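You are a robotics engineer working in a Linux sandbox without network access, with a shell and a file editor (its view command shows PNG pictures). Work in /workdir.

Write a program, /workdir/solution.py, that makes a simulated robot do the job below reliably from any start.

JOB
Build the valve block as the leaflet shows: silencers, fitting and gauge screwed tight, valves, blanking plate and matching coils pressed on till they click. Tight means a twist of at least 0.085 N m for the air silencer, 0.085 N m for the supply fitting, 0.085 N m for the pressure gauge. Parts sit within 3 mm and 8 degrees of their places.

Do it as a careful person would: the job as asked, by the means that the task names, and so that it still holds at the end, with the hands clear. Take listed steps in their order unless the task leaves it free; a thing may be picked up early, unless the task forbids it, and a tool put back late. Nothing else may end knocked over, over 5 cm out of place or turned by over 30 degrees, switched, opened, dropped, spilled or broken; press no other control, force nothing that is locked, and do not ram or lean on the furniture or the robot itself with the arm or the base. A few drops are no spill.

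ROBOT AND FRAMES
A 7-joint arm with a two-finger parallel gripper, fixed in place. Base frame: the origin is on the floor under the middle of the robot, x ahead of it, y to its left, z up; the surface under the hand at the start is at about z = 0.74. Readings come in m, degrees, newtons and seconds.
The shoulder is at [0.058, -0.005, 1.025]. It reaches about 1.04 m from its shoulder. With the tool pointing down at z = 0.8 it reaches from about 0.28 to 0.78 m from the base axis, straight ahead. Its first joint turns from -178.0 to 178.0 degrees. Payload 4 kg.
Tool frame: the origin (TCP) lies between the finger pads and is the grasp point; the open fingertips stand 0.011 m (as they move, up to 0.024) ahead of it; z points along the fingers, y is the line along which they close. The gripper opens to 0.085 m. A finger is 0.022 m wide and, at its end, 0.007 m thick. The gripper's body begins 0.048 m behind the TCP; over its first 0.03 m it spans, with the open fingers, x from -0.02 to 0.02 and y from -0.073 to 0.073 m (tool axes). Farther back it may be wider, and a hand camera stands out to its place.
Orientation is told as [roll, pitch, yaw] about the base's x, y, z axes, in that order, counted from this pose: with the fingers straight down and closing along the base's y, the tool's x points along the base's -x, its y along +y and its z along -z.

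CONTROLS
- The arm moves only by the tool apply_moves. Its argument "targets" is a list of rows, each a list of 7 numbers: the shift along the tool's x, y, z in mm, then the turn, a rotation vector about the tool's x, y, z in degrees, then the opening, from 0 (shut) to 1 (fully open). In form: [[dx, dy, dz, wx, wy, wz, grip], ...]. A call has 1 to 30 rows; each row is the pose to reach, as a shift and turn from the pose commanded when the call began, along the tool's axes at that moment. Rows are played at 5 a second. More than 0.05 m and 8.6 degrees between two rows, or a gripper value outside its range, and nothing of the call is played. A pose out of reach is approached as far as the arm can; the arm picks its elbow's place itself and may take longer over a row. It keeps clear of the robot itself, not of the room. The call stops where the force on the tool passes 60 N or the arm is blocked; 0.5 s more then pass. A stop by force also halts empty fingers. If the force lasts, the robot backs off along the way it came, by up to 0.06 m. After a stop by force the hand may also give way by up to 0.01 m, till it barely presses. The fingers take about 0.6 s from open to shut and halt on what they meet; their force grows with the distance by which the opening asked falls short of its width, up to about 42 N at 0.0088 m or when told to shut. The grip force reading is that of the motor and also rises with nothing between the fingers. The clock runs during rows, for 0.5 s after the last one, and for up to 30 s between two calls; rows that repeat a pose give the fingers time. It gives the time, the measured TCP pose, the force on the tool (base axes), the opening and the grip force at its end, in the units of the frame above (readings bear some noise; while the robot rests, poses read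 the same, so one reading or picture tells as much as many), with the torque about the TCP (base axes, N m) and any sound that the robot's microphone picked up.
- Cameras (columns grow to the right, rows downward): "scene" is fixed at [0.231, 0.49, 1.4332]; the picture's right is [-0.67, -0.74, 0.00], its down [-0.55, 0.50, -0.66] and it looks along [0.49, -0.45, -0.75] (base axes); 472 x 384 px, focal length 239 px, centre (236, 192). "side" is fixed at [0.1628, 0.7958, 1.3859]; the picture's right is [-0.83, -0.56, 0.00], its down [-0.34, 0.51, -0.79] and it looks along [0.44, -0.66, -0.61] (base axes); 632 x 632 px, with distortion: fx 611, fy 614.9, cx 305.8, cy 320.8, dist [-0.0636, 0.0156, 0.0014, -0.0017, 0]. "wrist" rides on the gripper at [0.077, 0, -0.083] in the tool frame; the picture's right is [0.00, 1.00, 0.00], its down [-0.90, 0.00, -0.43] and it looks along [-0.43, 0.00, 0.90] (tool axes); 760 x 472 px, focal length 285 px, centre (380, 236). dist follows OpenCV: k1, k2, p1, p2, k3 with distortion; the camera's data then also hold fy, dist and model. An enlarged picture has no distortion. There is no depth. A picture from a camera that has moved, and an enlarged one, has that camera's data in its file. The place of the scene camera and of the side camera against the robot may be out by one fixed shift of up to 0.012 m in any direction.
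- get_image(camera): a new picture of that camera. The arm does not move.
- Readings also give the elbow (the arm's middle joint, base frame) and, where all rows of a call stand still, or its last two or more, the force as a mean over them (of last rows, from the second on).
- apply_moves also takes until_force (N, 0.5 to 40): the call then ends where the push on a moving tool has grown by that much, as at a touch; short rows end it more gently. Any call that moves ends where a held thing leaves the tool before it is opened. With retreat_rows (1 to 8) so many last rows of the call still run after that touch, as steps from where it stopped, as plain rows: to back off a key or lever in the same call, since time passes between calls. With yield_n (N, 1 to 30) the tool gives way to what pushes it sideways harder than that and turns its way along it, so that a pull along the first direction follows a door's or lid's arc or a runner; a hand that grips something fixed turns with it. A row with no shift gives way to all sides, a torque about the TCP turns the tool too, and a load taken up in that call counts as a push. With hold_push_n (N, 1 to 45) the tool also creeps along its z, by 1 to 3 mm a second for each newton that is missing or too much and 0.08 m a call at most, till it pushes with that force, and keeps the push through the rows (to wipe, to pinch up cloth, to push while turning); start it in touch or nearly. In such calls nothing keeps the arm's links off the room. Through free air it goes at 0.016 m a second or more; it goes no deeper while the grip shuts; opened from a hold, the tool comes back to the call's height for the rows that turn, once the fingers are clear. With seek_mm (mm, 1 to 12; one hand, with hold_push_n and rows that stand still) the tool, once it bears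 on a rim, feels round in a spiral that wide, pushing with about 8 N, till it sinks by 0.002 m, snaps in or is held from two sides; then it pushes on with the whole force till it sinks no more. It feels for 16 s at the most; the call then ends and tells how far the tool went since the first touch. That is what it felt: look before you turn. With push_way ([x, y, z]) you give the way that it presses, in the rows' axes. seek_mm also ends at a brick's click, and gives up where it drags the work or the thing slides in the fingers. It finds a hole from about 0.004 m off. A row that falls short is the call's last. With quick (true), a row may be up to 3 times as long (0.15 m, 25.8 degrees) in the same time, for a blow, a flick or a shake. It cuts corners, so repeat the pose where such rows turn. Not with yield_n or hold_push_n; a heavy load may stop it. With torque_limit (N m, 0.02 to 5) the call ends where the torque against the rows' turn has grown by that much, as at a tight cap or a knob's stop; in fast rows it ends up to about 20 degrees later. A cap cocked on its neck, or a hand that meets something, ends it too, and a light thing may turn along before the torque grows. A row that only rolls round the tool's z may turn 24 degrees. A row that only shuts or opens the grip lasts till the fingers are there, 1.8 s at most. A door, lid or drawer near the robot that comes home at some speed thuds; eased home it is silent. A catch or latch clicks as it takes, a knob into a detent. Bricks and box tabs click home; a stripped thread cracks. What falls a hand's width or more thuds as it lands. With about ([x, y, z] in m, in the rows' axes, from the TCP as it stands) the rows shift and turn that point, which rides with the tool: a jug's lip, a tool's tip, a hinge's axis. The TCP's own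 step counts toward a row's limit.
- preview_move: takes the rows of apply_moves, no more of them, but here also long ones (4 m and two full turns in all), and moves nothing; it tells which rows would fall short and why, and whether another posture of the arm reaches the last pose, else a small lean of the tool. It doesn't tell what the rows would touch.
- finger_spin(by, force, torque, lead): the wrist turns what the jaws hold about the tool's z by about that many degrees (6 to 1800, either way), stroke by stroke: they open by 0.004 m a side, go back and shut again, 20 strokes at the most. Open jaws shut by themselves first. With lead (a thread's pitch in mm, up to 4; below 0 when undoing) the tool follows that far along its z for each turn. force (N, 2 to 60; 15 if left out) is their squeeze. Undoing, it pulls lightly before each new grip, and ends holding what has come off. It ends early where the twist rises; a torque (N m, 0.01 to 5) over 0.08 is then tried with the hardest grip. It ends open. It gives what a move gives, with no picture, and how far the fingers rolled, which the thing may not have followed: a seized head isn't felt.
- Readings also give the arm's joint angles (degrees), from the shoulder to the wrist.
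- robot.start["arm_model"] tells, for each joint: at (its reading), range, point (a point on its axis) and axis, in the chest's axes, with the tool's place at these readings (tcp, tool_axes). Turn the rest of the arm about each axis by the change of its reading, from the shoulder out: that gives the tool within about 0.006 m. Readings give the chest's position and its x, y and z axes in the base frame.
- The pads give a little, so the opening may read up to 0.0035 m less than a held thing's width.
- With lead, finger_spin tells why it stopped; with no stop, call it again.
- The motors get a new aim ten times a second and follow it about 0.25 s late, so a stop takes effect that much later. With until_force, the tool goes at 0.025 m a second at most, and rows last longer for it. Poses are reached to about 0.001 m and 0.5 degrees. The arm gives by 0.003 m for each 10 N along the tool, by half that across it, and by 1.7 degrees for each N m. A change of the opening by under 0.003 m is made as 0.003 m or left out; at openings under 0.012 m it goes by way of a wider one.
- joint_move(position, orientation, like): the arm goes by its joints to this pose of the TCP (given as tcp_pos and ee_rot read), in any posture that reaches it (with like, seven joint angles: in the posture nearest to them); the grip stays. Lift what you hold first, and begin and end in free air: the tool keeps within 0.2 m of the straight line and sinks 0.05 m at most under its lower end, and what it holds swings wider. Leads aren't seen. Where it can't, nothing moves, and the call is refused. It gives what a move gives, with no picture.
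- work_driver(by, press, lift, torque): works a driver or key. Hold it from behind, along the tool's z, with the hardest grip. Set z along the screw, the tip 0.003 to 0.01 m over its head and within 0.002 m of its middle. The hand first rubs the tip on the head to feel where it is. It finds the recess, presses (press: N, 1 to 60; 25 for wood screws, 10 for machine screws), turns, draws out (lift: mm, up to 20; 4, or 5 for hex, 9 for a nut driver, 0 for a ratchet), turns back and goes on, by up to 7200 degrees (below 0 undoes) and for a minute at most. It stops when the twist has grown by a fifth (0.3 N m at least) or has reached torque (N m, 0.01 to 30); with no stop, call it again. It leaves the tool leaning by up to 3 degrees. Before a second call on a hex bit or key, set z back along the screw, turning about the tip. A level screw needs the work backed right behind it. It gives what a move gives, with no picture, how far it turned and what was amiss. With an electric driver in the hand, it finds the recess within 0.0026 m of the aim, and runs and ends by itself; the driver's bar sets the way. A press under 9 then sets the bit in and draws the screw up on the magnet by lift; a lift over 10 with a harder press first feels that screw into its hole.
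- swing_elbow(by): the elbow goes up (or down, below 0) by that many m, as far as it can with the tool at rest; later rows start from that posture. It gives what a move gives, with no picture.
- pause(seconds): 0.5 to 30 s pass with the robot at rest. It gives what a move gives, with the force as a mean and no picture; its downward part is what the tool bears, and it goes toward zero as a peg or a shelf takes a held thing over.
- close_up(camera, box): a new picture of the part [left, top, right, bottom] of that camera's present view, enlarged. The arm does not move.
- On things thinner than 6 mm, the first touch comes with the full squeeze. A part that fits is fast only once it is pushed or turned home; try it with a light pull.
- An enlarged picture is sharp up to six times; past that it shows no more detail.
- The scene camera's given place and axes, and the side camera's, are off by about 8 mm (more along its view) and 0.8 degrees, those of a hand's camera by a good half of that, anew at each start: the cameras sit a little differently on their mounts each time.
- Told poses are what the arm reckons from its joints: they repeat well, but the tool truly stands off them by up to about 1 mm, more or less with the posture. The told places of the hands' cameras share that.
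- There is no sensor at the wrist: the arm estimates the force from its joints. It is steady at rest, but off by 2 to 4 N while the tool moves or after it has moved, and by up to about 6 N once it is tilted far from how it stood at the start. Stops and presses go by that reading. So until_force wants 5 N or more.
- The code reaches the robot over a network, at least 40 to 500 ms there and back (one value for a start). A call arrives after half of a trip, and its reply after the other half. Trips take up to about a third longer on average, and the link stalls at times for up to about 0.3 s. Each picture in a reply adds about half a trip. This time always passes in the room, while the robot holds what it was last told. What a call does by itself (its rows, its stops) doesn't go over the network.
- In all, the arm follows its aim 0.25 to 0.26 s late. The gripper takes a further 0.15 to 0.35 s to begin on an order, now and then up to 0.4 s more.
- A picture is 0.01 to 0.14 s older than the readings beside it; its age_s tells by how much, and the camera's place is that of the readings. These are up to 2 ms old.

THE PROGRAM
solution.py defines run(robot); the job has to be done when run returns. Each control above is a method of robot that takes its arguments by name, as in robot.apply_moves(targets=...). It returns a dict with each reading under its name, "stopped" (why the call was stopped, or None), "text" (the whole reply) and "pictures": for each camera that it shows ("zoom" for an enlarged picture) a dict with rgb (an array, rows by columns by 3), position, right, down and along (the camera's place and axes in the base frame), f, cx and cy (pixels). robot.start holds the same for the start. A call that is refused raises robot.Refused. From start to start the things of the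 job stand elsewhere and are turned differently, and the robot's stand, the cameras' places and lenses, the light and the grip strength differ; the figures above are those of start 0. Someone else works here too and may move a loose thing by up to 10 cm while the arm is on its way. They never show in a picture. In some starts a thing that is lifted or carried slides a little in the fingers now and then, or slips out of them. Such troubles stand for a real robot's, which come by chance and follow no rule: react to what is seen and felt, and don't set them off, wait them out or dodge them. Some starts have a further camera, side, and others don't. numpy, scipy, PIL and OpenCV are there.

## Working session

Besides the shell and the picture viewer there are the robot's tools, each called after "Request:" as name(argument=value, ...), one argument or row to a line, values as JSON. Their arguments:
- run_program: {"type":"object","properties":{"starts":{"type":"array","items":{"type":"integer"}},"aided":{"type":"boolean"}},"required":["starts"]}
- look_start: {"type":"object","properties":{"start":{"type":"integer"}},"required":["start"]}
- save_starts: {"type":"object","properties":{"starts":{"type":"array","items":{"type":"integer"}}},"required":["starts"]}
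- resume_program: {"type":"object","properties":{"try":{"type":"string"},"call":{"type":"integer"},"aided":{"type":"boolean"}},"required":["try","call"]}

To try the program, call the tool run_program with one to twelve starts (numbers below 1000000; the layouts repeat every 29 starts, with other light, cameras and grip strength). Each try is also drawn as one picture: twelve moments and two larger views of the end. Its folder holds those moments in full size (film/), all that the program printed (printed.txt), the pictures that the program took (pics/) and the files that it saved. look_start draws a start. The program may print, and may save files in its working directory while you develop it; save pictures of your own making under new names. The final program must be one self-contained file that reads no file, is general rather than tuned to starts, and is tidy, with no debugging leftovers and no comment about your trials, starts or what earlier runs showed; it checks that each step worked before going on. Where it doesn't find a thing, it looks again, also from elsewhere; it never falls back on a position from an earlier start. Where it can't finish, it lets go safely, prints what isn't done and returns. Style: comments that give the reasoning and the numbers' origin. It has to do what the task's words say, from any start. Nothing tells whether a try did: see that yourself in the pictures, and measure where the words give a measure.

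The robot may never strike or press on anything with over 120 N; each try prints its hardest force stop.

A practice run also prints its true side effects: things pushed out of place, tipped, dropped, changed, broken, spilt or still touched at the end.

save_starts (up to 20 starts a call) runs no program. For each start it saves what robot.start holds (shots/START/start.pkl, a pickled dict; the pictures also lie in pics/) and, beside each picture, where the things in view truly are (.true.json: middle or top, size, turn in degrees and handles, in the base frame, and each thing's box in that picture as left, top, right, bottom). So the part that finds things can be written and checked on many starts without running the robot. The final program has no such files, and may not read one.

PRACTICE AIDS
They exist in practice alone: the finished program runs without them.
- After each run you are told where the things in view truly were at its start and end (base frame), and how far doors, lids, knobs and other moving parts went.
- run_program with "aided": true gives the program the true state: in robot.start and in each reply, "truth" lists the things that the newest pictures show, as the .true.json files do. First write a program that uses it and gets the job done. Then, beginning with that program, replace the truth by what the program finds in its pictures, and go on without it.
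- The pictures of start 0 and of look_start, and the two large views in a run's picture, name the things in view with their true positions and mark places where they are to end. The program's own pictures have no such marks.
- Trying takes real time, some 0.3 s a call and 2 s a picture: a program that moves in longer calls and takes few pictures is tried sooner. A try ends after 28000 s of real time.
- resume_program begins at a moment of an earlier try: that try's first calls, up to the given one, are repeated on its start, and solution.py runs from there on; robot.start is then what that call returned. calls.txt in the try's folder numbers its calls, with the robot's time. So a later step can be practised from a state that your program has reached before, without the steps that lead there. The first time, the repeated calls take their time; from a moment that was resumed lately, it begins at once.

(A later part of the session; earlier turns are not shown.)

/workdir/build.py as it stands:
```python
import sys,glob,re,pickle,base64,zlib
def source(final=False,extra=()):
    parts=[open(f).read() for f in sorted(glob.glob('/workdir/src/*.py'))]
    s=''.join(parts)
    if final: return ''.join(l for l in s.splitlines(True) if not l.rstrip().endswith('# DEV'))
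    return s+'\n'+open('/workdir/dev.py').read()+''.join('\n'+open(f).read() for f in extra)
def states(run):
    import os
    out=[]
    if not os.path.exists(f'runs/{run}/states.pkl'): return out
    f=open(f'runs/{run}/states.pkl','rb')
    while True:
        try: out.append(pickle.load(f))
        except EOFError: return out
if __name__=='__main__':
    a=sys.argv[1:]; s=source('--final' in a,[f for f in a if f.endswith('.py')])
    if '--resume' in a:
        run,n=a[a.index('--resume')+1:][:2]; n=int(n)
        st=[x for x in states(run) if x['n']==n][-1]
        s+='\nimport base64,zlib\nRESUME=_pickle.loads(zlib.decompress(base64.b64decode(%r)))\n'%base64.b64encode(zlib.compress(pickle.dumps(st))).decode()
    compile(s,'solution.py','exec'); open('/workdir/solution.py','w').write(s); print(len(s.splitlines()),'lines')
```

```bash
cd /workdir; cat src/90_job.py src/80_hands.py
```

```text
# ---------------------------------------------------------------- the job

def seat(x, y, top):
    """A part's pose on what takes it, from the place (mm) of the hole or stem and the height it rests at."""
    return pose(None, np.array([x, y, top]) * MM)


# The leaflet's steps in their order: part -> (what takes it, its pose on that).  The ports with the
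# coloured rings face the front; the valves stand with their stems to the rear.
STATIONS = {"blue": -13, "red": 27, "yellow": 67}
STEPS = {name: ("manifold", seat(x, y, 32 - 8)) for name, x, y in
         [("silencer 1", -110, 26), ("silencer 2", -110, -26), ("fitting", -60, -26), ("gauge", -60, 24),
          *((colour + " valve", x, 0) for colour, x in STATIONS.items()), ("plate", 107, 0)]}
STEPS.update({colour + " coil": (colour + " valve", seat(0, 22, 38)) for colour in STATIONS})


class Job:
    TRIES = 14      # for each part; up to three are regular moves

    def __init__(self, robot):
        self.world = World()
        self.arm = Arm(robot, self.world)
        self.camera = Camera(self.arm)
        self.scene = Scene(self.camera)
        self.planner = Planner(self.arm)
        self.hands = Hands(self.scene, self.planner)

    def goal(self, name):
        block, on_block = STEPS[name]
        return self.world.poses[block] @ on_block

    def has_entered(self, name):
        """Whether the part already stands in its hole or on its stem."""
        T, goal = self.world.poses[name], self.goal(name)
        off = (T - goal)[:3, 3]
        askew = gap(T, goal)[1] if family(name) == "valve" else angle_between(T[:3, 2], Z)
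        return np.hypot(*off[:2]) < 3 * MM and off[2] < travel_in(name, STEPS[name][0]) - MM and askew < 8 * DEG

    def fasten(self, name, move):
        """Carry the held part to its place and screw or press it home."""
        hands = self.hands
        if family(name) in THREADED:        # it drops about 4 mm into the hole before the thread bears
            hands.screw(name, hands.enter(move, lambda T: hands.height(T) < 6.2 * MM))
        else:
            hands.let_go(name, hands.enter(move, hands.press))
            if not self.arm.clicked:
                raise Trouble(f"the {name} did not click")

    def finish(self, name):
        """Screw or press home a part that already stands in its place."""
        if family(name) not in THREADED:
            return self.hands.press_on_top(name)
        picks, T = self.planner.picks(name, [0]), self.world.poses[name]
        if not picks:
            raise Trouble(f"there is no room to take the {name}")
        self.hands.grip(name, picks[0][1][0], picks[0][2])
        self.hands.screw(name, T)

    def inspect(self, name):
        """Look at a fastened part from where the hand is and from higher up, and if in doubt from two more sides."""
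        world, shape = self.world, self.world.shape(name)
        world.poses[name] = self.goal(name)
        world.fitted.append(name)
        try:
            views = [self.camera.take_of(carry(self.goal(name), shape.corners), 0.03)] + self.scene.locate_block("manifold")
            if not self.scene.sits_right(name, *STEPS[name], views):
                views = self.scene.views_of(world.middle(name), shape.radius + 0.05, ignore=[name])
                if not self.scene.sits_right(name, *STEPS[name], views):
                    raise Trouble(f"the {name} does not sit right")
        except Trouble:
            world.fitted.remove(name)
            raise

    def advance(self, name):
        """Look for the part and make one move toward fitting it."""
        block = STEPS[name][0]
        self.scene.locate(name)
        log("== at", name, self.world.middle(name), round(angle_between(self.world.poses[name][:3, 2], Z) / DEG))  # DEV
        if self.has_entered(name):
            self.finish(name)
        else:
            move = self.planner.next_move(name, self.goal(name), block)
            if move.name != name:       # a neighbour is in the way
                self.scene.locate(move.name)
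                move = self.planner.to_bench(move.name, avoid=self.world.middle(name)) or move
            log("== move", move.name, "->", move.block, "cost", round(move.cost, 1), "lean", round(angle_between(move.grasp.tool[:3, 2], -Z) / DEG), "w", round(move.grasp.width / MM), move.destination[:3, 3])  # DEV
            if not move.grasp.width:
                return self.hands.slide(move)
            self.hands.pick(move)
            if move.block != block:
                self.hands.put(move)
                if move.block:      # the light holders are easily dragged a few mm
                    self.scene.locate_block(move.block)
                return
            self.fasten(name, move)
        self.inspect(name)

    def fit_part(self, name):
        troubles, self.planner.tried, self.arm.refused = 0, [], []
        for _ in range(self.TRIES):
            try:
                if troubles:        # something round it may not be as it is thought to be
                    self.hands.recover()
                    self.scene.locate_block("manifold")
                    with contextlib.suppress(Trouble):
                        self.scene.locate_block(holder_for(name))
                checkpoint(self, name)  # DEV
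                if troubles >= 3:
                    troubles = 1
                    self.scene.search(self.scene.scan())
                self.advance(name)
                troubles = 0
                if name in self.world.fitted:
                    return
            except FAULTS as trouble:
                log_trouble(trouble)  # DEV
                reason, troubles = trouble, troubles + 1
        raise Trouble(f"the {name} could not be fitted" + (f" ({reason})" if troubles else ""))

    def doubtful(self):
        """The parts that do not sit right, seen from three sides and, if need be, from close by.

        The valves are mostly hidden by now; a coil that sits right vouches for the valve under it.
        """
        scene, world = self.scene, self.world
        views = scene.views_of(world.middle("manifold"), 0.12, 3, ["manifold", *world.fitted], 0.4)
        return [name for name in STEPS if family(name) != "valve" and not scene.sits_right(name, *STEPS[name], views)
                and not scene.sits_right(name, *STEPS[name], scene.views_of(world.middle(name), 0.07, ignore=[name]))]

    def build(self):
        """Fit the parts in their order, check the whole, and go over what the check finds."""
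        for _ in range(2):
            for name in STEPS:
                if name not in self.world.fitted:
                    self.fit_part(name)
            checkpoint(self, "final")  # DEV
            doubtful = self.doubtful()
            log("== final", doubtful)  # DEV
            self.world.fitted = [name for name in self.world.fitted if name not in doubtful]
            if not doubtful:
                return


def run(robot):
    robot = _Resumed(robot) if RESUME else robot  # DEV
    job = Job(robot)
    job.scene.survey = (lambda: restore(job)) if RESUME else job.scene.survey  # DEV
    try:
        try:
            job.scene.survey()
        except FAULTS:
            log_trouble(None)  # DEV
            job.scene.survey()
        job.build()
    except Exception as trouble:        # whatever it is, the hand is to end empty and clear
        log_trouble(trouble)  # DEV
        print(f"Giving up: {trouble}.")
            job.hands.recover()
    missing = [name for name in STEPS if name not in job.world.fitted]
    print("Not done: " + ", ".join(missing) if missing else "The valve block is built.")


# ---------------------------------------------------------------- picking, placing and fastening

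# The task asks for 0.085 N m.  The fingers begin to slip on the silencer's cone at 0.2 to 0.3 N m.
TORQUE, LEAST_TORQUE = 0.15, 0.115
PITCH = 1.3                 # mm; a G 1/4 thread has 1.34
PUSHES = (22, 32, 42)       # N; push fits take up to 30, and the force reading may be off by 6


class Hands:
    """Carries out the planner's moves and checks each stage."""

    def __init__(self, scene, planner):
        self.scene, self.planner = scene, planner
        self.camera, self.arm, self.world = scene.camera, scene.arm, scene.world

    def go_near(self, T, q):
        found = self.arm.kin.reach(T, q)
        if not found:
            raise Trouble("the place is out of reach")
        self.arm.travel(*found)

    def go_straight(self, T, **options):
        return self.arm.line((self.arm.kin.reach(T, self.arm.q) or [T])[0], **options)

    def back_off(self, by, **options):
        return self.go_straight(shifted(self.arm.T, by), **options)

    def grip(self, name, grasp, q):
        """Close the fingers on a part where it lies."""
        arm, world = self.arm, self.world
        shape, T = world.shape(name), world.poses[name]
        tool = T @ grasp.skew @ grasp.tool
        back = -Planner.BACK * tool[:3, 2]
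        self.planner.tried.append(tool)
        arm.grip(self.planner.room(name, tool, grasp)[1])
        self.go_near(shifted(tool, back), q)
        # A last look, from the very posture of the grasp: it may have been moved in the meantime.
        guess = best_fit(name, [T], leeway(1.5, 0.1, 0.1, 2), [self.camera.take_of(carry(T, shape.corners))])
        log("pre-grasp", name, round(guess.support, 2), round(guess.seen, 2), (guess.moved / ([MM] * 3 + [DEG] * 3)).round(1))  # DEV
        seen = same_roll(guess.T, T) if family(name) in ROUND_GRIPS else guess.T
        if guess.support < (0.5 if name == "fitting" else 0.62) or gap(seen, T)[1] > 10 * DEG:
            raise Trouble(f"the {name} is not as it was")
        world.poses[name], tool = seen, seen @ grasp.skew @ grasp.tool
        self.go_straight(shifted(tool, 0.5 * back))
        if not arm.line(tool, until_force=10):
            raise Trouble(f"the fingers met something on their way to the {name}")
        opening = arm.opening
        arm.grip(0)
        if not -5 * MM < arm.width - grasp.width < 3 * MM:      # the pads give by up to 3.5 mm
            arm.grip(opening)
            raise Trouble(f"the {name} was not gripped as planned")
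        arm.held, arm.hold, arm.held_width, arm.clicked = name, inverse(grasp.tool), arm.width, False
        del world.poses[name]

    def pick(self, move):
        T, holder = self.world.poses[move.name], holder_for(move.name)
        self.grip(move.name, move.grasp, move.pick)
        if T[2, 2] > 0.85 and SHAPES[holder].distance(carry(inverse(self.world.poses[holder]), T[None, :3, 3]))[0] < -2 * MM:
            self.draw_out(holder)
        else:
            self.back_off(0.03 * Z, speed=0.06)

    def slide(self, move):
        """Push a part along with the shut fingers.  It weighs 1 N or so; 10 N mean that something is in the way."""
        arm, T = self.arm, self.world.poses[move.name]
        start = T @ move.grasp.tool
        self.planner.tried.append(start)
        arm.grip(0)
        self.go_near(shifted(start, -Planner.BACK * start[:3, 2]), move.pick)
        if not arm.line(start, until_force=10):
            raise Trouble(f"the fingers met something on their way to the {move.name}")
        arm.line(move.destination @ move.grasp.tool, until_force=10)
        self.world.poses[move.name] = shifted(T, (arm.T - start)[:3, 3] * [1, 1, 0])
        self.back_off(3 * MM * unit((T - move.destination)[:3, 3]) - Planner.BACK * start[:3, 2])

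    def draw_out(self, holder):
        """Lift the held part out of its holder.  It is set upright first: a leaning one binds and takes the holder along."""
        arm, T = self.arm, self.arm.T @ self.arm.hold
        pivot, R = carry(T, SHANK / 2 * Z), turn(unit(np.cross(T[:3, 2], Z)), angle_between(T[:3, 2], Z))
        if T[2, 2] < math.cos(1.5 * DEG):
            self.go_straight(pose(R, pivot - R @ pivot) @ arm.T)
        upright = arm.T
        self.back_off(0.022 * Z, speed=0.03)
        left = Guess(holder, self.world.poses[holder], FLAT)
        fit([left], [self.camera.take_of(carry(left.T, left.shape.corners))], (4, 3, 2, 1.2, 0.8))
        log("left", holder, round(left.support, 2), round(left.seen, 2), (left.moved / ([MM] * 3 + [DEG] * 3)).round(1))  # DEV
        if left.seen > 0.1 and left.support < 0.45:
            arm.line(upright, until_force=7)
            self.let_go(arm.held, arm.T @ arm.hold)
            raise Trouble(f"the {holder} came along")

    def check_hold(self, view, slanted):
        """Measure how the part sits in the fingers; between flat pads it can slide and tip.

        One picture tells depth and tilt only to some mm and degrees.  From above, the grasp itself is
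        surer than that, so the picture's word on these is taken only where the part has clearly slid.
        With slanting fingers it is always taken: the same error then shows in the holder, and cancels.
        """
        arm, name, hold = self.arm, self.arm.held, self.arm.hold
        sigma = np.array([1.5 * MM, 1.5 * MM, 3 * MM, 0.1 * DEG, 5 * DEG, 0.1 * DEG])
        firm = best_fit(name, [hold], leeway(1.5, 0.02, 0.02, 0.02), [view], True)
        free = best_fit(name, [hold], sigma, [view], True)
        if free.support < (0.6 if name == "fitting" else 0.8):
            slides = [pose(turn(Y, a * DEG), (x * MM, 0, z * MM)) @ hold for x in (-6, 0, 6) for z in (0, 7) for a in (-16, 0, 16)]
            free = max(free, best_fit(name, slides, 2 * sigma, [view], True), key=lambda g: g.support)
        is_far = gap(free.T, hold)[0] > 4.5 * MM or angle_between(free.T[:3, 2], hold[:3, 2]) > 4 * DEG
        has_slid = is_far and free.support > firm.support + 0.12
        best = free if (has_slid or slanted and not is_far) and free.support > 0.7 else firm
        if best.seen > 0.35 and best.support > 0.5:
            arm.hold = view.hold = same_roll(best.T, hold) if family(name) in ROUND_GRIPS else best.T
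        firm_hold, free_hold = (same_roll(g.T, hold) for g in (firm, free))  # DEV
        log("hold", name, "SLID" if has_slid else "", round(firm.support, 2), round(free.support, 2), round(free.seen, 2), ((firm_hold - hold)[:3, 3] / MM).round(1), ((free_hold - hold)[:3, 3] / MM).round(1), (rotvec(free_hold[:3, :3] @ hold[:3, :3].T) / DEG).round(1))  # DEV

    def hover(self, move):
        """Bring the held part over its place and line it up by a picture of both.  Gives its pose there."""
        arm, world, shape = self.arm, self.world, self.world.shape(move.name)
        above = (travel_in(move.name, move.block) + Planner.HOVER) * Z
        for _ in range(3):
            T = move.destination
            self.go_near(shifted(T @ inverse(arm.hold), above), move.place)
            view = self.camera.take_of(np.vstack([carry(arm.T @ arm.hold, shape.corners), carry(T, shape.corners)]),
                                       0.03 if move.block else 0.008)
            slanted = arm.T[2, 2] > -0.95
            self.check_hold(view, slanted)
            if not move.block:
                break
            was = world.poses[move.block]
            block = Guess(move.block, was, leeway(1.5, 1.5 if slanted else 0.02, 0.02, 0.3))
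            fit([block], [view], (3, 2, 1.2, 0.8))
            log("block", move.block, round(block.support, 2), round(block.seen, 2), (block.moved / ([MM] * 3 + [DEG] * 3)).round(1))  # DEV
            if block.support > 0.5:
                T = block.T @ inverse(was) @ T
                break
            self.scene.locate_block(move.block)
            move.destination = world.poses[move.block] @ inverse(was) @ T
            if gap(move.destination, T)[0] < 1.5 * MM:      # it is where it was, only hard to see from above
                self.go_near(shifted(move.destination @ inverse(arm.hold), above), move.place)
                break
        else:
            raise Trouble(f"the {move.block} is not as it was")
        tool = T @ inverse(arm.hold)
        self.planner.tried.append(tool)
        if gap(tool, T @ move.grasp.tool)[1] > 30 * DEG or world.hand_room(tool, arm.width, floor=False) < 0:
            raise Trouble(f"the {move.name} has slid too far in the fingers")
        return T

    def height(self, T):
        """How far the held part is above its pose T."""
        return (self.arm.measured @ self.arm.hold - T)[2, 3]

    def lower(self, move, T):
        """Bring the part down until it bears on something."""
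        tool = T @ inverse(self.arm.hold)
        self.go_straight(shifted(tool, (travel_in(move.name, move.block) + 4 * MM) * Z))
        self.arm.line(shifted(tool, -0.5 * MM * Z), until_force=7)
        log("lowered", move.name, move.block, round(self.height(T) / MM, 1))  # DEV

    def push_down(self, force, rows, **options):
        self.arm.line(rest=rows, hold_push_n=force, push_way=(-self.arm.T[2, :3]).tolist(), **options)

    def feel_for_hole(self, T):
        """Circle on the rim until the part drops in.  Gives T moved to where that was."""
        arm = self.arm
        self.push_down(10, 2, seek_mm=4)
        arm.relax()
        log("felt", round(self.height(T) / MM, 1), ((arm.measured @ arm.hold - T)[:2, 3] / MM).round(1))  # DEV
        return shifted(T, (arm.measured @ arm.hold - T)[:3, 3] * [1, 1, 0])

    def let_go(self, name, T):
        arm = self.arm
        arm.held, self.world.poses[name] = None, T
        arm.grip(self.planner.room(name, arm.T, Grasp(None, arm.held_width))[1])
        self.back_off(-Planner.BACK * arm.T[:3, 2])

    def enter(self, move, went_in):
        """Bring the held part to its place, by sight and then by feel.  Gives its pose there.

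        `went_in` tries and tells whether it is in.
        """
        for _ in range(3):
            T = self.hover(move)
            self.lower(move, T)
            if went_in(T):
                return T
            T = self.feel_for_hole(T)
            if went_in(T):
                return T
            self.go_straight(shifted(T @ inverse(self.arm.hold), (travel_in(move.name, move.block) + Planner.HOVER) * Z), speed=0.06)
        raise Trouble(f"the {move.name} did not go into its place")

    def put(self, move):
        """Lay the held part on the bench or stand it in its holder, at least half way in."""
        half = travel_in(move.name, move.block) / 2
        self.let_go(move.name, self.enter(move, lambda T: not move.block or self.height(T) < half))

    def press(self, T):
        """Push the held part toward its seat until it clicks.  Tells whether it has at least gone into its holes.

        A part that is 8 mm high and does not give stands on the rims; more force is of no use there.
        """
        arm, before = self.arm, self.height(T)
        for force, limit in zip(PUSHES, (12 * MM, 7.2 * MM)):
            if not arm.clicked and self.height(T) < limit:
                self.push_down(force, 10)
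                log("pressed", arm.held, force, round(self.height(T) / MM, 1), arm.force, arm.clicked)  # DEV
                arm.relax()
        return arm.clicked or self.height(T) < np.clip(before - 1.5 * MM, 3.5 * MM, 5.5 * MM)

    def press_on_top(self, name):
        """Press a part home with the fingertips; the pads alone hold only some 25 to 35 N before they slide."""
        arm, found = self.arm, self.planner.push(name)
        if not found:
            raise Trouble(f"there is no room to press on the {name}")
        _, (grasp,), q = found
        tool = self.world.poses[name] @ grasp.tool
        arm.grip(grasp.width)
        self.go_near(shifted(tool, Planner.BACK * Z), q)
        self.go_straight(shifted(tool, 5 * MM * Z))
        arm.clicked = False
        arm.line(shifted(tool, -3 * MM * Z), until_force=7)
        for force in PUSHES[1:]:
            if not arm.clicked:
                self.push_down(force, 10)
                log("pushed", name, force, round((arm.measured - tool)[2, 3] / MM, 1), arm.force, arm.clicked)  # DEV
                arm.relax()
        self.back_off(Planner.BACK * Z)

    def screw(self, name, T):
        """Spin the part that stands in its hole until it is tight."""
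        arm = self.arm
        arm.held, self.world.poses[name] = None, T
        tight = 0
        # It takes about three turns.  A weak grip may slip before the full torque; less is still enough.
        for by, torque in [(1440, TORQUE)] + 2 * [(360, TORQUE)] + 3 * [(360, LEAST_TORQUE)]:
            arm.call("finger_spin", by=by, force=15, torque=torque, lead=PITCH)
            arm.opening = arm.width
            tight += "torque asked for" in (arm.reply["stopped"] or "")
            if tight == 2 or arm.width < 3 * MM:        # the second try shows that the first stop was the seat
                break
        log("screwed", name, tight, round(self.height(T) / MM, 1))  # DEV
        self.back_off(-Planner.BACK * arm.T[:3, 2])
        if tight < 2:
            raise Trouble(f"the {name} did not come tight")

    def recover(self):
        """After any trouble: get the hand empty and into free air."""
        arm, world = self.arm, self.world
        if arm.held and arm.clicked:        # it is fast, and lifting it would lift the manifold
            self.let_go(arm.held, arm.T @ arm.hold)
        for in_holder in (True, False, False):
            if arm.held:
                with contextlib.suppress(Trouble):
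                    self.back_off(0.03 * Z, speed=0.06)
                    move = self.planner.set_down(in_holder)
                    log("== set down", move and move.block)  # DEV
                    if move:
                        self.put(move)
        if arm.opening == 0:
            arm.grip(0)     # after a slip the fingers go on closing, and may catch the part again by its stem
            if arm.width > 3 * MM:      # the last way: well over the bench, and down until it bears on something
                spot = carry(world.bench, np.clip(carry(inverse(world.bench), arm.T[:3, 3]), (-0.5, -0.2, 0), (0.5, 0.2, 1)))
                self.go_straight(pose(arm.T[:3, :3], spot), until_force=6)
                arm.line(pose(arm.T[:3, :3], np.r_[arm.T[:2, 3], BENCH_Z]), until_force=6)
            if arm.held:
                world.poses[arm.held], arm.held = arm.T @ arm.hold, None
            arm.grip(arm.width + 12 * MM)
        if world.hand_room(arm.T, arm.width) < 0.012 or arm.T[2, 3] < BENCH_Z + 0.1:
            self.back_off(-Planner.BACK * arm.T[:3, 2])
```

```bash
cd /workdir; cat src/70_plan.py
```

```text
# ---------------------------------------------------------------- planning grasps and places

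# Round parts: width, and how far up the part the pads' middle bears, from above and from the side (mm).
ROUND_GRIPS = {"silencer": (16, 32, 16, 32), "fitting": (18, 23, 20, 19), "gauge": (40, 46, 40, 42), "coil": (25, 17, 25, 17)}
SECOND_GRIPS = {"silencer": (18, 14), "fitting": (20, 14), "gauge": (15, 14), "coil": (25, 9)}      # width and height lower down
STEM = 9            # mm; the width of a valve's stem, by which it can be drawn out of a corner
ALL_LEANS = (0, 30, 45, 60, 75, 90, 105, 120, 135, 150, 180)
STEEP = -0.49       # the fingers are never held flatter than 30 degrees: the hand would meet the bench


def travel_in(name, block):
    """How far a part is put into what takes it; `block` None is the bench.

    The fitting has to be held low, by its hexagon, so it drops the last 3.5 mm into its holder.
    """
    if (name, block) == ("fitting", "fitting holder"):
        return 4.5 * MM
    return 0 if block is None else 27 * MM if family(name) == "coil" else SHANK


def holder_for(name):
    return "fitting holder" if family(name) in THREADED else "valve holder"


class Grasp:
    """The tool's pose in a part's frame, with the part's width there."""

    def __init__(self, tool, width, cost=0.0):
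        self.tool, self.width, self.cost = tool, width, cost
        self.skew = np.eye(4)       # how the closing fingers turn the part
        self.openings = [min(OPEN, width + 12 * MM), width + 7 * MM]        # the second is for tight places

    @classmethod
    def by_tips(cls, tips, approach, closing, width, cost):
        """From the place of the fingertips' middle and the width, both in mm."""
        axes = np.c_[np.cross(closing, approach), closing, approach]
        return cls(pose(axes, tips * MM - approach * fingertip(width * MM)), width * MM, cost)

    def skewed(self, up, degrees):
        """This grasp, made with the fingers askew to the part; pads 22 mm wide need 0.55 mm more for each degree."""
        grasp, R = Grasp(self.tool, self.width, self.cost + 0.04 * abs(degrees)), turn(up, degrees * DEG)
        pivot = carry(self.tool, (fingertip(self.width) - 5 * MM) * Z)
        grasp.skew = pose(R, pivot - R @ pivot)
        grasp.openings = [opening + 0.55 * MM * abs(degrees) for opening in self.openings]
        return grasp


def grasps(name, T, leans, awkward):
    """The ways to take a part that lies at T: for each direction a list of grasps, deepest first.

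    A lean is the angle between the fingers and the part's axis; 0 takes it from its top.  The awkward
    ways, for a part in a corner or far off, have one finger lower than the other or turn the part.
    """
    R, kind = T[:3, :3], family(name)
    skews = (0, -15, 15, -30, 30) if awkward else (0,)
    if kind in ROUND_GRIPS:
        top_width, from_above, side_width, from_side = ROUND_GRIPS[kind]
        if abs(R[2, 2]) > 0.95:
            stations = [(top_width, from_side)] + ([SECOND_GRIPS[kind]] if R[2, 2] < 0 else [])
            ways = [(turn(Z, a * DEG) @ Y, width, 0, z, 0, 0)
                    for a in range(0, 180, 30 if kind != "fitting" else 60) for width, z in stations]
        else:
            rolls = (0, -12, 12, -24, 24, -36, 36, -50, 50) if awkward else (0, -20, 20) if kind == "gauge" else (0,)
            stations = [(side_width, from_side)] + ([SECOND_GRIPS[kind]] if awkward else [])
            ways = [(turn(Z, a * DEG) @ unit(np.cross(Z, R[2])), width, 0, z, skew, 0.03 * abs(a))
                    for a in rolls for skew in (skews if abs(a) < 15 else (0,)) for width, z in stations]
    else:
        from_above = z = 27 if kind == "valve" else 22
        ways = [(X, 20, y, z, skew, 0.015 * abs(y)) for y in (0, -7, 7) for skew in skews]
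        ways += [(Y, 76, 0, z, 0.4 * skew, 0.3) for skew in skews[:3]]     # the fingers open only 9 mm wider than that
        if awkward and kind == "valve":
            ways += [(Y, STEM, 22, z, skew, 1.0) for z in (54, 58) for skew in skews[:3]]
    lowest = travel_in(name, "fitting holder") / MM + 3     # where the 22 mm wide tips still clear the holder
    for (closing, width, y, from_side, skew, cost), lean, sign, flip in itertools.product(ways, leans, (1, -1), (1, -1)):
        approach, axial = turn(closing, sign * lean * DEG) @ -Z, lean in (0, 180)
        if approach @ R[2] < STEEP and not (axial and sign < 0) and (lean == 0 or y == 0 or width == STEM):
            tips = (from_side if lean else from_above) - 10 * math.cos(lean * DEG)
            if lean <= 60 and kind != "coil":
                tips = max(tips, lowest + 11 * math.sin(lean * DEG))
            deeper = approach if axial else unit(approach * [1, 1, 0])
            # The tips' lowest corner has to pass a round part's middle by 4 mm, or the fingers ride up over it.
            least = 4 - 11 * abs(math.cos(lean * DEG)) if kind in ROUND_GRIPS or width == STEM else -3
            reaches = (0, -2, -4) if axial else [depth for depth in (6, 4, 2, 1, 0, -1, -2, -3) if depth >= least]
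            depths = [Grasp.by_tips(y * Y + tips * Z + depth * deeper, approach, flip * closing, width, cost + 0.025 * k)
                      for k, depth in enumerate(reaches)]
            yield [grasp.skewed(R[2], skew) for grasp in depths] if skew else depths
    if 90 in leans and (abs(R[2, 2]) < 0.3 if kind in ROUND_GRIPS else abs(R[2, 0]) > 0.8):
        yield from endwise_grasps(name, R, skews)


def endwise_grasps(name, R, skews):
    """Ways to take a lying part by its top and bottom: a valve or plate between its pegs or beyond them."""
    kind = family(name)
    low, high = {"valve": (8, 38), "plate": (8, 24)}.get(kind) or (0, SHAPES[World.kind(name)].corners[:, 2].max() / MM)
    down = -unit(R[2] * ([1, 1, 0] if kind in ROUND_GRIPS else X))
    offsets = (0,) if len(skews) == 1 else (0, -6, 6) if kind in ROUND_GRIPS else (0, -39, 39, -35, 35, -31, 31)
    for slant, offset, skew, flip in itertools.product((0, -20, 20, -35, 35, -50, 50, -60, 60), offsets, skews[:3], (1, -1)):
        approach, middle = turn(Z, slant * DEG) @ down, Z * (low + high) / 2 + offset * np.cross(Z, down)
        cost = 0.8 + 0.04 * abs(offset)
        yield [Grasp.by_tips(middle + approach * depth, approach, flip * Z, high - low, cost + 0.1 * (6 - depth)).skewed(R[2], skew)
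               for depth in (6, 4, 2, 0, -2) if depth + 11 * abs(math.sin(slant * DEG)) >= 0]


def resting_ways(name, R):
    """(cost, rotation) for the steady ways to rest on the bench that a part at R can be tilted to."""
    kind = family(name)
    if kind in ("valve", "plate"):
        return [(0, turn(Y, a * DEG)) for a in (90, -90)] + ([(0, np.eye(3))] if kind == "plate" and R[2, 2] > 0.5 else [])
    rolls = np.arange(0, 360, 30) * DEG if abs(R[2, 2]) > 0.95 else [math.pi / 2 - math.atan2(R[2, 1], R[2, 0])]
    lying = [attitudes(World.kind(name))[kind == "coil"] @ turn(Z, roll) for roll in rolls[::3]]
    if kind == "coil":      # on its side it may roll away
        return [(0, np.eye(3))] + [(3, way) for way in lying if R[2, 2] < 0.5]
    return [(0, way) for way in lying]


class Move:
    """One pick and place, with the postures for both."""

    def __init__(self, cost, name, grasp, pick, place, destination, block):
        self.cost, self.name, self.grasp, self.pick, self.place = cost, name, grasp, pick, place
        self.destination, self.block = destination, block       # `block` is what takes the part; None is the bench


class Planner:
    BACK = 45 * MM      # the straight way in and out along the fingers
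    HOVER = 12 * MM     # a held part stops this far above what is to take it
    ROOM = 2 * MM       # the least gap round the hand: the arm's 1 mm and as much for the pictures

    def __init__(self, arm):
        self.arm, self.world = arm, arm.world
        self.tried = []     # tool poses used for the present part; a retry is to differ from them

    def room(self, name, tool, grasp):
        """The least gap round the fingers, shut, open and on their way in, and the opening for that.

        The bench only has to be cleared: the soft arm would take no harm from a touch there.
        """
        world, options = self.world, [(0, grasp.openings[0])]
        if world.hand_room(tool, grasp.width, list(world.poses)) > 0.8 * MM:
            shut = world.hand_room(tool, grasp.width, [name], 0.008, floor=False)
            for opening in grasp.openings:
                room = shut if world.hand_room(tool, opening, list(world.poses)) > MM else 0
                for back in (0, 0.012, 0.028, self.BACK):
                    if room > self.ROOM:
                        room = min(room, world.hand_room(shifted(tool, -back * tool[:3, 2]), opening, [name], 0.008, floor=False))
                options.append((min(room, (opening - grasp.width) / 2 + 2 * MM), opening))
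                if room > 5 * MM:
                    break
        return max(options)

    def stand(self, name, T, depths, near=None):
        """(cost, grasps, posture) for holding the part at T by the deepest grasp that has room, or None."""
        for k, grasp in enumerate(depths):
            tool = T @ grasp.tool
            room, opening = self.room(name, tool, grasp)
            if room > self.ROOM:
                found = self.arm.posture(tool, [shifted(tool, 0.01 * Z)], near)
                way_in = found and self.arm.kin.reach(shifted(tool, -self.BACK * tool[:3, 2]), found[1])
                if not way_in or self.world.hand_room(way_in[0], opening, [name]) < self.ROOM:
                    return None
                repeats = sum(d < 0.012 and a < 12 * DEG for d, a in (gap(tool, other) for other in self.tried))
                spots = carry(T, self.world.shape(name).middle) + 0.02 * Z + 0.01 * np.array([X, -X, Y, -Y])
                unseen = self.world.hidden(carry(tool, MOUNT[:3, 3]) + 0.02 * Z, spots, [name]).mean()
                cost = 0.5 * found[0] + 100 * (0.008 - room) + 2 * (1 + tool[2, 2]) ** 2 + repeats + 1.5 * unseen
                return cost, depths[k:], found[1]
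        return None

    def picks(self, name, leans, awkward=False):
        """(cost, grasps, posture) for each way to take the part from where it is, best first."""
        T, shape, found = self.world.poses[name], self.world.shape(name), []

        def touches(grasp):
            hand = Hand.at(grasp.openings[0])
            return (shape.distance(carry(grasp.skew @ grasp.tool, hand.points)) - hand.radii).min() <= self.ROOM

        for depths in grasps(name, T, leans, awkward):
            if self.arm.kin.postures(T @ depths[0].skew @ depths[0].tool, self.arm.q):
                depths = list(itertools.dropwhile(touches, depths))
                found.append(depths and self.stand(name, T @ depths[0].skew, depths))
        return sorted(filter(None, found), key=lambda f: f[0] + f[1][0].cost)

    def push(self, name):
        """(cost, grasps, posture) for pressing on a part's top with the fingertips, or None; a coil's stem passes between them."""
        top, width = {"valve": (38, 0), "plate": (24, 0), "coil": (26, 12)}[family(name)]
        ways = [[Grasp.by_tips(top * Z, -Z, turn(Z, a * DEG) @ X, width, 0)] for a in range(0, 360, 30)]
        return min(filter(None, (self.stand(name, self.world.poses[name], way) for way in ways)), key=lambda f: f[0], default=None)

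    def vacant(self, name, T, ignore):
        """Whether the part has room at T and on its way down there."""
        skin = carry(T, self.world.shape(name).skin)
        return self.world.room(np.vstack([skin, skin + 0.02 * Z]), 0, [name, *ignore], floor=False) > self.ROOM

    def best(self, name, picks, destinations, block, check=None):
        """The cheapest move to one of the (cost, pose) destinations from which `check` gives a way on, or None."""
        pairs, best, checked = [], None, {}
        for (pick_cost, depths, pick), (place_cost, T) in itertools.product(picks[:40], destinations):
            tool = T @ depths[0].tool
            rough = self.arm.kin.postures(tool, pick) if tool[2, 2] < STEEP else []
            if rough:
                cost = pick_cost + place_cost
                pairs.append((cost + depths[0].cost + 0.5 * rough[0][0] + 2 * (1 + tool[2, 2]) ** 2, cost, depths, pick, T))
        for least, cost, depths, pick, T in sorted(pairs, key=lambda p: p[0])[:300]:
            if best and least > best.cost - 0.1:
                break
            stand = self.stand(name, T, depths, pick) if checked.get(id(T), True) else None
            if stand and (best is None or cost + stand[0] + stand[1][0].cost < best.cost):
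                checked[id(T)] = checked.get(id(T)) or not check or bool(self.supposing(name, T, check))
                if checked[id(T)]:
                    best = Move(cost + stand[0] + stand[1][0].cost, name, stand[1][0], pick, stand[2], T, block)
        return best

    def supposing(self, name, T, step):
        """What `step` gives if the part lay at T, or, with None, were not there."""
        before = dict(self.world.poses)
        self.world.poses = {other: U for other, U in {**before, name: T}.items() if U is not None}
        try:
            return step()
        finally:
            self.world.poses = before

    @staticmethod
    def turned(name, T):
        """A place with all the turns about its axis that make no difference to the part."""
        step = {"valve": 360, "plate": 180}.get(family(name), 30)
        return [T @ flat_pose(0, 0, 0, a * DEG) for a in range(0, 360, step)]

    def to_goal(self, name, goal, block):
        """Straight from where the part is to its place, held from above."""
        picks = self.picks(name, [0]) if self.vacant(name, goal, [block]) else []
        return self.best(name, picks, [(0, T) for T in self.turned(name, goal)], block)

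    def to_holder(self, name, then, picks=None):
        """Stand the part in its holder, so that the step `then` becomes possible."""
        if family(name) == "coil":
            return None
        block = holder_for(name)
        holes = SHAPES[block].holes[:, :3]
        picks, destinations = picks or self.picks(name, (0, 15, 30, 38, 45, 52, 60)), []
        for seat in (holes if family(name) in THREADED else (holes[::2] + holes[1::2]) / 2) if picks else ():
            for yaw in (0, math.pi) if family(name) == "valve" else (0,):
                T = self.world.poses[block] @ flat_pose(*(seat - SHANK * Z), yaw)
                released = shifted(T, (SHANK - travel_in(name, block)) * Z)
                onward = self.vacant(name, T, [block]) and self.supposing(name, T, then)
                if onward:
                    destinations += [(onward.cost, U) for U in self.turned(name, released)]
        return self.best(name, picks, destinations, block)

    def free_spots(self, name, count, avoid):
        """Roomy places on the bench, well in from its edge, at an easy reach and away from the point `avoid`."""
        world, spots = self.world, []
        for point in carry(world.bench, [(x, y, 0.012) for x in np.arange(-0.48, 0.49, 0.02) for y in np.arange(-0.2, 0.1, 0.02)]):
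            out = np.linalg.norm((point - self.arm.kin.shoulder)[:2])
            room = world.room(point[None], 0, [name], 0.09, floor=False)
            edge = 0.25 + carry(inverse(world.bench), point)[1]
            if room > 0.6 * world.shape(name).radius + 0.012 and (avoid is None or np.linalg.norm(point - avoid) > 0.13):
                spots.append((12 * (0.09 - room) + 6 * max(0, out - 0.58) + 6 * max(0, 0.09 - edge)
                              + 0.6 * np.linalg.norm(point - world.middle(name)), point))
        kept = []
        for cost, point in sorted(spots, key=lambda s: s[0]):
            if len(kept) < count and all(np.linalg.norm(point - other) > 0.07 for _, other in kept):
                kept.append((cost, point))
        return kept

    def to_bench(self, name, then=None, picks=None, avoid=None):
        """Lay the part down elsewhere, turned so that the step `then` becomes possible."""
        shape, R = self.world.shape(name), self.world.poses[name][:3, :3]
        picks, destinations = picks or self.picks(name, ALL_LEANS) or self.picks(name, ALL_LEANS, awkward=True), []
        spots = self.free_spots(name, 3, avoid) if picks else []
        for (way_cost, way), (cost, point), yaw in itertools.product(resting_ways(name, R), spots, np.arange(0, 360, 30) * DEG):
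            height, turned = BENCH_Z - ((shape.corners - shape.middle) @ way[2]).min(), turn(Z, yaw) @ way
            T = pose(turned, np.r_[point[:2], height] - turned @ shape.middle)
            if self.vacant(name, T, []):
                onward = self.supposing(name, T, lambda: self.picks(name, (0, 45)))
                destinations.append((way_cost + cost + (onward[0][0] if onward else 2), T))
        return self.best(name, picks, destinations, None, then)

    def pushers(self, name, way):
        """(cost, grasps, posture) for each way to draw the shut fingers along `way` from just behind a part, best first."""
        world, T, shape, hand = self.world, self.world.poses[name], self.world.shape(name), Hand.at(0)
        middle, foot, along, found = world.middle(name), carry(T, shape.corners)[:, 2].min(), unit(way), []
        across, side = unit(np.cross(middle - self.arm.kin.shoulder, Z)), np.cross(Z, along)
        for lean, roll in itertools.product((0, 20, 35, 50), range(0, 360, 45)):
            R = turn(across, lean * DEG) @ turn(Z, roll * DEG) @ np.c_[-along, side, -Z]
            # The tips' lowest corner stays 3 mm above what the part lies on.
            over = pose(R, np.r_[(middle - fingertip(0) * R[:, 2])[:2], foot + 3 * MM - (hand.points @ R[2]).min()])
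            for aside in (0, -0.25, 0.25, -0.5, 0.5) if self.arm.kin.postures(over, self.arm.q) else ():
                tool = shifted(over, shape.radius * aside * side - (shape.radius + 0.04) * along)
                for _ in range(8):      # creep up to 3 mm from the part
                    clear = (shape.distance(carry(inverse(T) @ tool, hand.points)) - hand.radii).min()
                    tool = shifted(tool, (clear - 3 * MM) * along)
                if clear < 4 * MM and all(world.hand_room(shifted(tool, s * way), 0, [name]) > self.ROOM for s in np.linspace(0, 1, 6)):
                    found.append(self.stand(name, T, [Grasp(inverse(T) @ tool, 0, 3 * abs(aside))]))
        return sorted(filter(None, found), key=lambda f: f[0] + f[1][0].cost)

    def to_open(self, name):
        """Slide a part that lies hard against something to where it can be taken; short ways to roomy places first."""
        world, T, ways = self.world, self.world.poses[name], []
        skin = carry(T, world.shape(name).skin) + 2 * MM * Z
        for length, heading in itertools.product((0.03, 0.05, 0.08), np.arange(0, 360, 15) * DEG):
            way = length * turn(Z, heading) @ world.bench[:3, 0]
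            rooms = [world.room(skin + s * way, 0, [name], floor=False) for s in np.linspace(0, 1, 6)]
            if min(rooms) > min(rooms[0], 0) - MM and world.on_bench(world.middle(name) + way, 0.04):
                ways.append((length - 2 * rooms[-1], way))
        for _, way in sorted(ways, key=lambda w: w[0]):
            if self.supposing(name, shifted(T, way), lambda: len(self.picks(name, ALL_LEANS)) > 1):
                move = self.best(name, self.pushers(name, way), [(0, shifted(T, way))], None)
                if move:
                    return move
        return None

    def next_move(self, name, goal, block):
        """The next move that brings a part nearer to its place.

        A part that lies on its side is taken with slanting fingers, stood in its holder and taken again
        from above.  Where there is no room for that, it is first laid down in the open; where it cannot
        be taken at all, a neighbour is moved away, or it is slid clear.
        """
        def direct():
            return self.to_goal(name, goal, block)

        def upright():
            return direct() or self.to_holder(name, direct)

        move = upright() or self.to_bench(name, upright)
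        if move:
            return move
        world, ends = self.world, np.array([self.world.middle(name), goal[:3, 3]])
        loose = [other for other in PARTS if other in world.poses and other not in [name, *world.fitted]]
        for distance, other in sorted((np.linalg.norm(ends - world.middle(other), axis=1).min(), other) for other in loose):
            if distance < 0.15 and self.supposing(other, None, lambda: upright() or self.to_bench(name, upright)):
                move = self.to_bench(other, avoid=ends[0])
                if move:
                    return move
        move = self.to_bench(name) or self.to_open(name)
        if not move:
            raise Trouble(f"there is no room to take the {name}")
        return move

    def set_down(self, in_holder):
        """A move that frees the hand of what it holds, with the hold as it is, or None."""
        arm, name = self.arm, self.arm.held
        picks = [(0, [Grasp(inverse(arm.hold), arm.held_width)], arm.q)]
        anywhere = Move(0, name, None, None, None, None, None)
        return self.supposing(name, arm.T @ arm.hold, lambda: in_holder and self.to_holder(name, lambda: anywhere, picks)
                              or self.to_bench(name, None, picks))
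```

```bash
cd /workdir; cat t28.py; python3 t28.py 10041; cat mc.py
```

```text
from mc import *
from t11 import why
ims=[]
for s in map(int,sys.argv[1:]):
    j,name,mode,run=make(s); ims.append(top(j.world,j.world.middle(name),0.2,500))
cv2.imwrite('v/a.png',np.hstack(ims))
from lib import *
import lib,glob,build; lib.log=lambda *a:0
RUNS=['013_start%d'%n for n in(0,5,10,14,26)]+['015_start%d'%n for n in(1,2,3,4,6,7,8,9,11,12)]+['016_start%d'%n for n in(13,15,16,17,18,19,20,21,22,23)]+['017_start%d'%n for n in(24,25,27,28)]
def cases():
    out=[]
    for r in RUNS:
        seen=set()
        for s in build.states(r):
            if s['label'] not in seen and s['label'] in STEPS and s['label'] in s['poses']: seen.add(s['label']); out.append((r,s['n'],s['label']))
    return out
C=cases()
def make(seed):
    g=np.random.default_rng(seed); mode='rolled' if seed>=10000 else 'moved' if seed%2 else 'dropped'
    while True:
        run,n,name=C[g.integers(len(C))]; j=job_at(run,n); w=j.world; shape=w.shape(name); T0=w.poses[name]; m=w.middle(name)
        for _ in range(30):
            if mode=='moved':
                R=turn(Z,g.normal()*.5)@T0[:3,:3]; p=m+turn(Z,g.uniform(0,7))@X*g.uniform(.06,.1); need=.004
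            else:
                A=attitudes(World.kind(name)); R=turn(Z,g.uniform(0,7))@A[g.integers(2) if family(name) in('valve','plate','coil') else 0]
                ends=[m,w.middle(holder_for(name)),j.goal(name)[:3,3]]; k=g.integers(2); s=g.uniform()
                p=ends[k]*s+ends[k+1]*(1-s)+g.normal(size=3)*.025; need=0
            p[2]=BENCH_Z+w.ground(p[None])[0]-((shape.corners-shape.middle)@R[2]).min()
            if mode=='moved' and w.ground(p[None])[0]: continue
            T=pose(R,p-R@shape.middle)
            if w.on_bench(p[None],.02)[0] and w.room(carry(T,shape.skin)+Z*.0005,0,[name],floor=False)>need and np.hypot(*p[:2])<.96:
                if mode=='rolled':
                    d=turn(Z,g.uniform(0,7))@X*.001
                    for k in range(80):
                        if w.room(carry(shifted(T,d),shape.skin)+Z*.001,0,[name],floor=False)<0: break
                        T=shifted(T,d)
                    else: continue
                    p=carry(T,shape.middle)
                    if abs(carry(T,shape.corners)[:,2].min()-BENCH_Z-w.ground(p[None])[0])>.002 or not w.on_bench(p[None],.02)[0]: continue
                w.poses[name]=T; return j,name,mode,run
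def solve(j,name):
    w=j.world; block=STEPS[name][0]; out=[]
    for k in range(6):
        try: m=j.planner.next_move(name,j.goal(name),block)
        except Trouble as e: return False,out+['NONE']
        out.append(f'{m.name if m.name!=name else ""}>{m.block and m.block[:3] if m.grasp.width else "SLIDE"}:{m.cost:.1f}'); w.poses[m.name]=m.destination
        if m.block==block: return True,out
        if m.block and m.name=='fitting': w.poses[m.name]=shifted(m.destination,-3.5*MM*Z)
    return False,out
if __name__=='__main__':
    seeds=range(*map(int,sys.argv[1].split(':'))) if ':' in sys.argv[1] else map(int,sys.argv[1:])
    for seed in seeds:
        j,name,mode,run=make(seed); m=j.world.middle(name); tilt=round(angle_between(j.world.poses[name][:3,2],Z)/DEG); t=time.time(); ok,out=solve(j,name)
        print('OK  ' if ok else 'FAIL',seed,mode,run,name,m.round(3),tilt,out,round(time.time()-t,1),flush=True)
```

View /workdir/v/a.png

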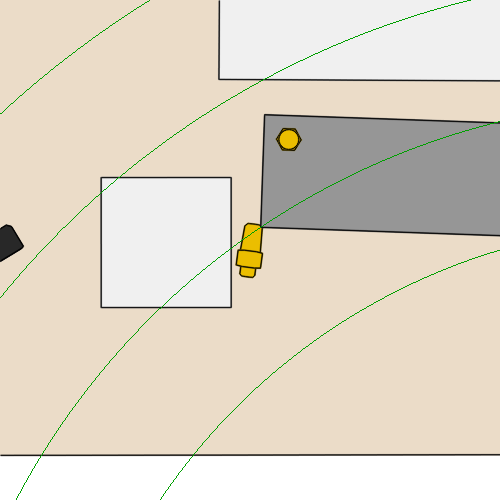

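```bash
cd /workdir; pkill -f mc.py; python3 build.py; tail -5 solution.py; grep -n "^RESUME\|^ONLY" solution.py; cat dev.py | head -80
```

```text
2248 lines
    st=st or RESUME; w=job.world; w.poses=dict(st['poses']); w.fitted=list(st['fitted']); w.bench=st['bench']; job.camera.fix=st['fix']; job.camera.bench_colour=st['colour']; job.arm.T=st['T']; job.arm.opening=st['opening']
    job.scene.set_fences()
def log_trouble(t):
    import traceback
    log('TROUBLE',t if isinstance(t,Trouble) else 'BUG '+traceback.format_exc())
2231:RESUME=None
import pickle as _pickle, time as _time
_LOG=None; _N=[0]; _T0=_time.time()
def log(*a):
    global _LOG
    if _LOG is None: _LOG=open('log.txt','w')
    np.set_printoptions(suppress=True,precision=4,linewidth=170)
    print(*a,file=_LOG,flush=True)
def log_call(control,arguments,reply,goal):
    _N[0]+=1
    extra=[l for l in reply['text'].split('\n') if not l.startswith(('t:','tcp_pos','ee_rot','force:','moment:','gripper_width','grip_force','joint angles','elbow','chest','joints allow','mean force','truth'))]
    a={k:v for k,v in arguments.items() if k not in('targets','position','orientation','like')}
    e='' if goal is None else 'err%s'%((np.array(reply['tcp_pos'])-goal[:3,3])*1000).round(1)
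    log(f"  #{_N[0]} t={reply['t']} {control} {len(arguments.get('targets',[])) or ''} {a or ''} p={reply['tcp_pos']} r={reply['ee_rot']} F={reply['force']} w={reply['gripper_width']*1000:.1f} gf={reply['grip_force']} {e} q={np.round(reply['joint angles']).astype(int).tolist()}",' | '.join(extra))
PICS=[]; TRUTH=[None]
def log_picture(camera,picture):
    _N[0]+=1
    ok,b=cv2.imencode('.png',picture['rgb'])
    rec=dict(truth=TRUTH[0],n=_N[0],pic={k:v for k,v in picture.items() if k!='rgb'},png=b,width=camera.arm.width,fix=camera.fix.copy(),poses={k:v.copy() for k,v in camera.world.poses.items()},held=camera.arm.held,hold=camera.arm.hold,bench=camera.world.bench,colour=camera.bench_colour)
    with open('views.pkl','ab') as f: _pickle.dump(rec,f)
    PICS.append(_N[0]); log(f'  #{_N[0]} picture {len(PICS)-1} f={picture["f"]} real={_time.time()-_T0:.0f}')
VERBOSE=3
RESUME=None
class _Resumed:
    def __init__(s,robot): s._r=robot; s.start={**robot.start,**RESUME['start']}; _N[0]=RESUME['n']; s.start['pictures']['wrist']['rgb']=np.zeros(RESUME['shape'],np.uint8)
    def __getattr__(s,k): return getattr(s._r,k)
def checkpoint(job,label):
    if _time.time()-_T0>3800: raise Trouble('dev time cap')
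    w=job.world; s=job.arm.robot.start; p=dict(s['pictures']['wrist']); p['rgb']=np.zeros_like(p['rgb'])
    st=dict(n=_N[0],label=label,poses=dict(w.poses),fitted=list(w.fitted),bench=w.bench,fix=job.camera.fix,colour=job.camera.bench_colour,T=job.arm.T,opening=job.arm.opening,q=job.arm.q,
            start={**{k:s[k] for k in('arm_model','chest axes','chest position')},'pictures':{'wrist':p}})
    p['rgb']=np.broadcast_to(np.uint8(0),p['rgb'].shape); st['start']['pictures']['wrist']={k:v for k,v in p.items() if k!='rgb'}; st['shape']=p['rgb'].shape
    with open('states.pkl','ab') as f: _pickle.dump(st,f)
    log('== checkpoint',_N[0],label)
def restore(job,st=None):
    st=st or RESUME; w=job.world; w.poses=dict(st['poses']); w.fitted=list(st['fitted']); w.bench=st['bench']; job.camera.fix=st['fix']; job.camera.bench_colour=st['colour']; job.arm.T=st['T']; job.arm.opening=st['opening']
    job.scene.set_fences()
def log_trouble(t):
    import traceback
    log('TROUBLE',t if isinstance(t,Trouble) else 'BUG '+traceback.format_exc())
```

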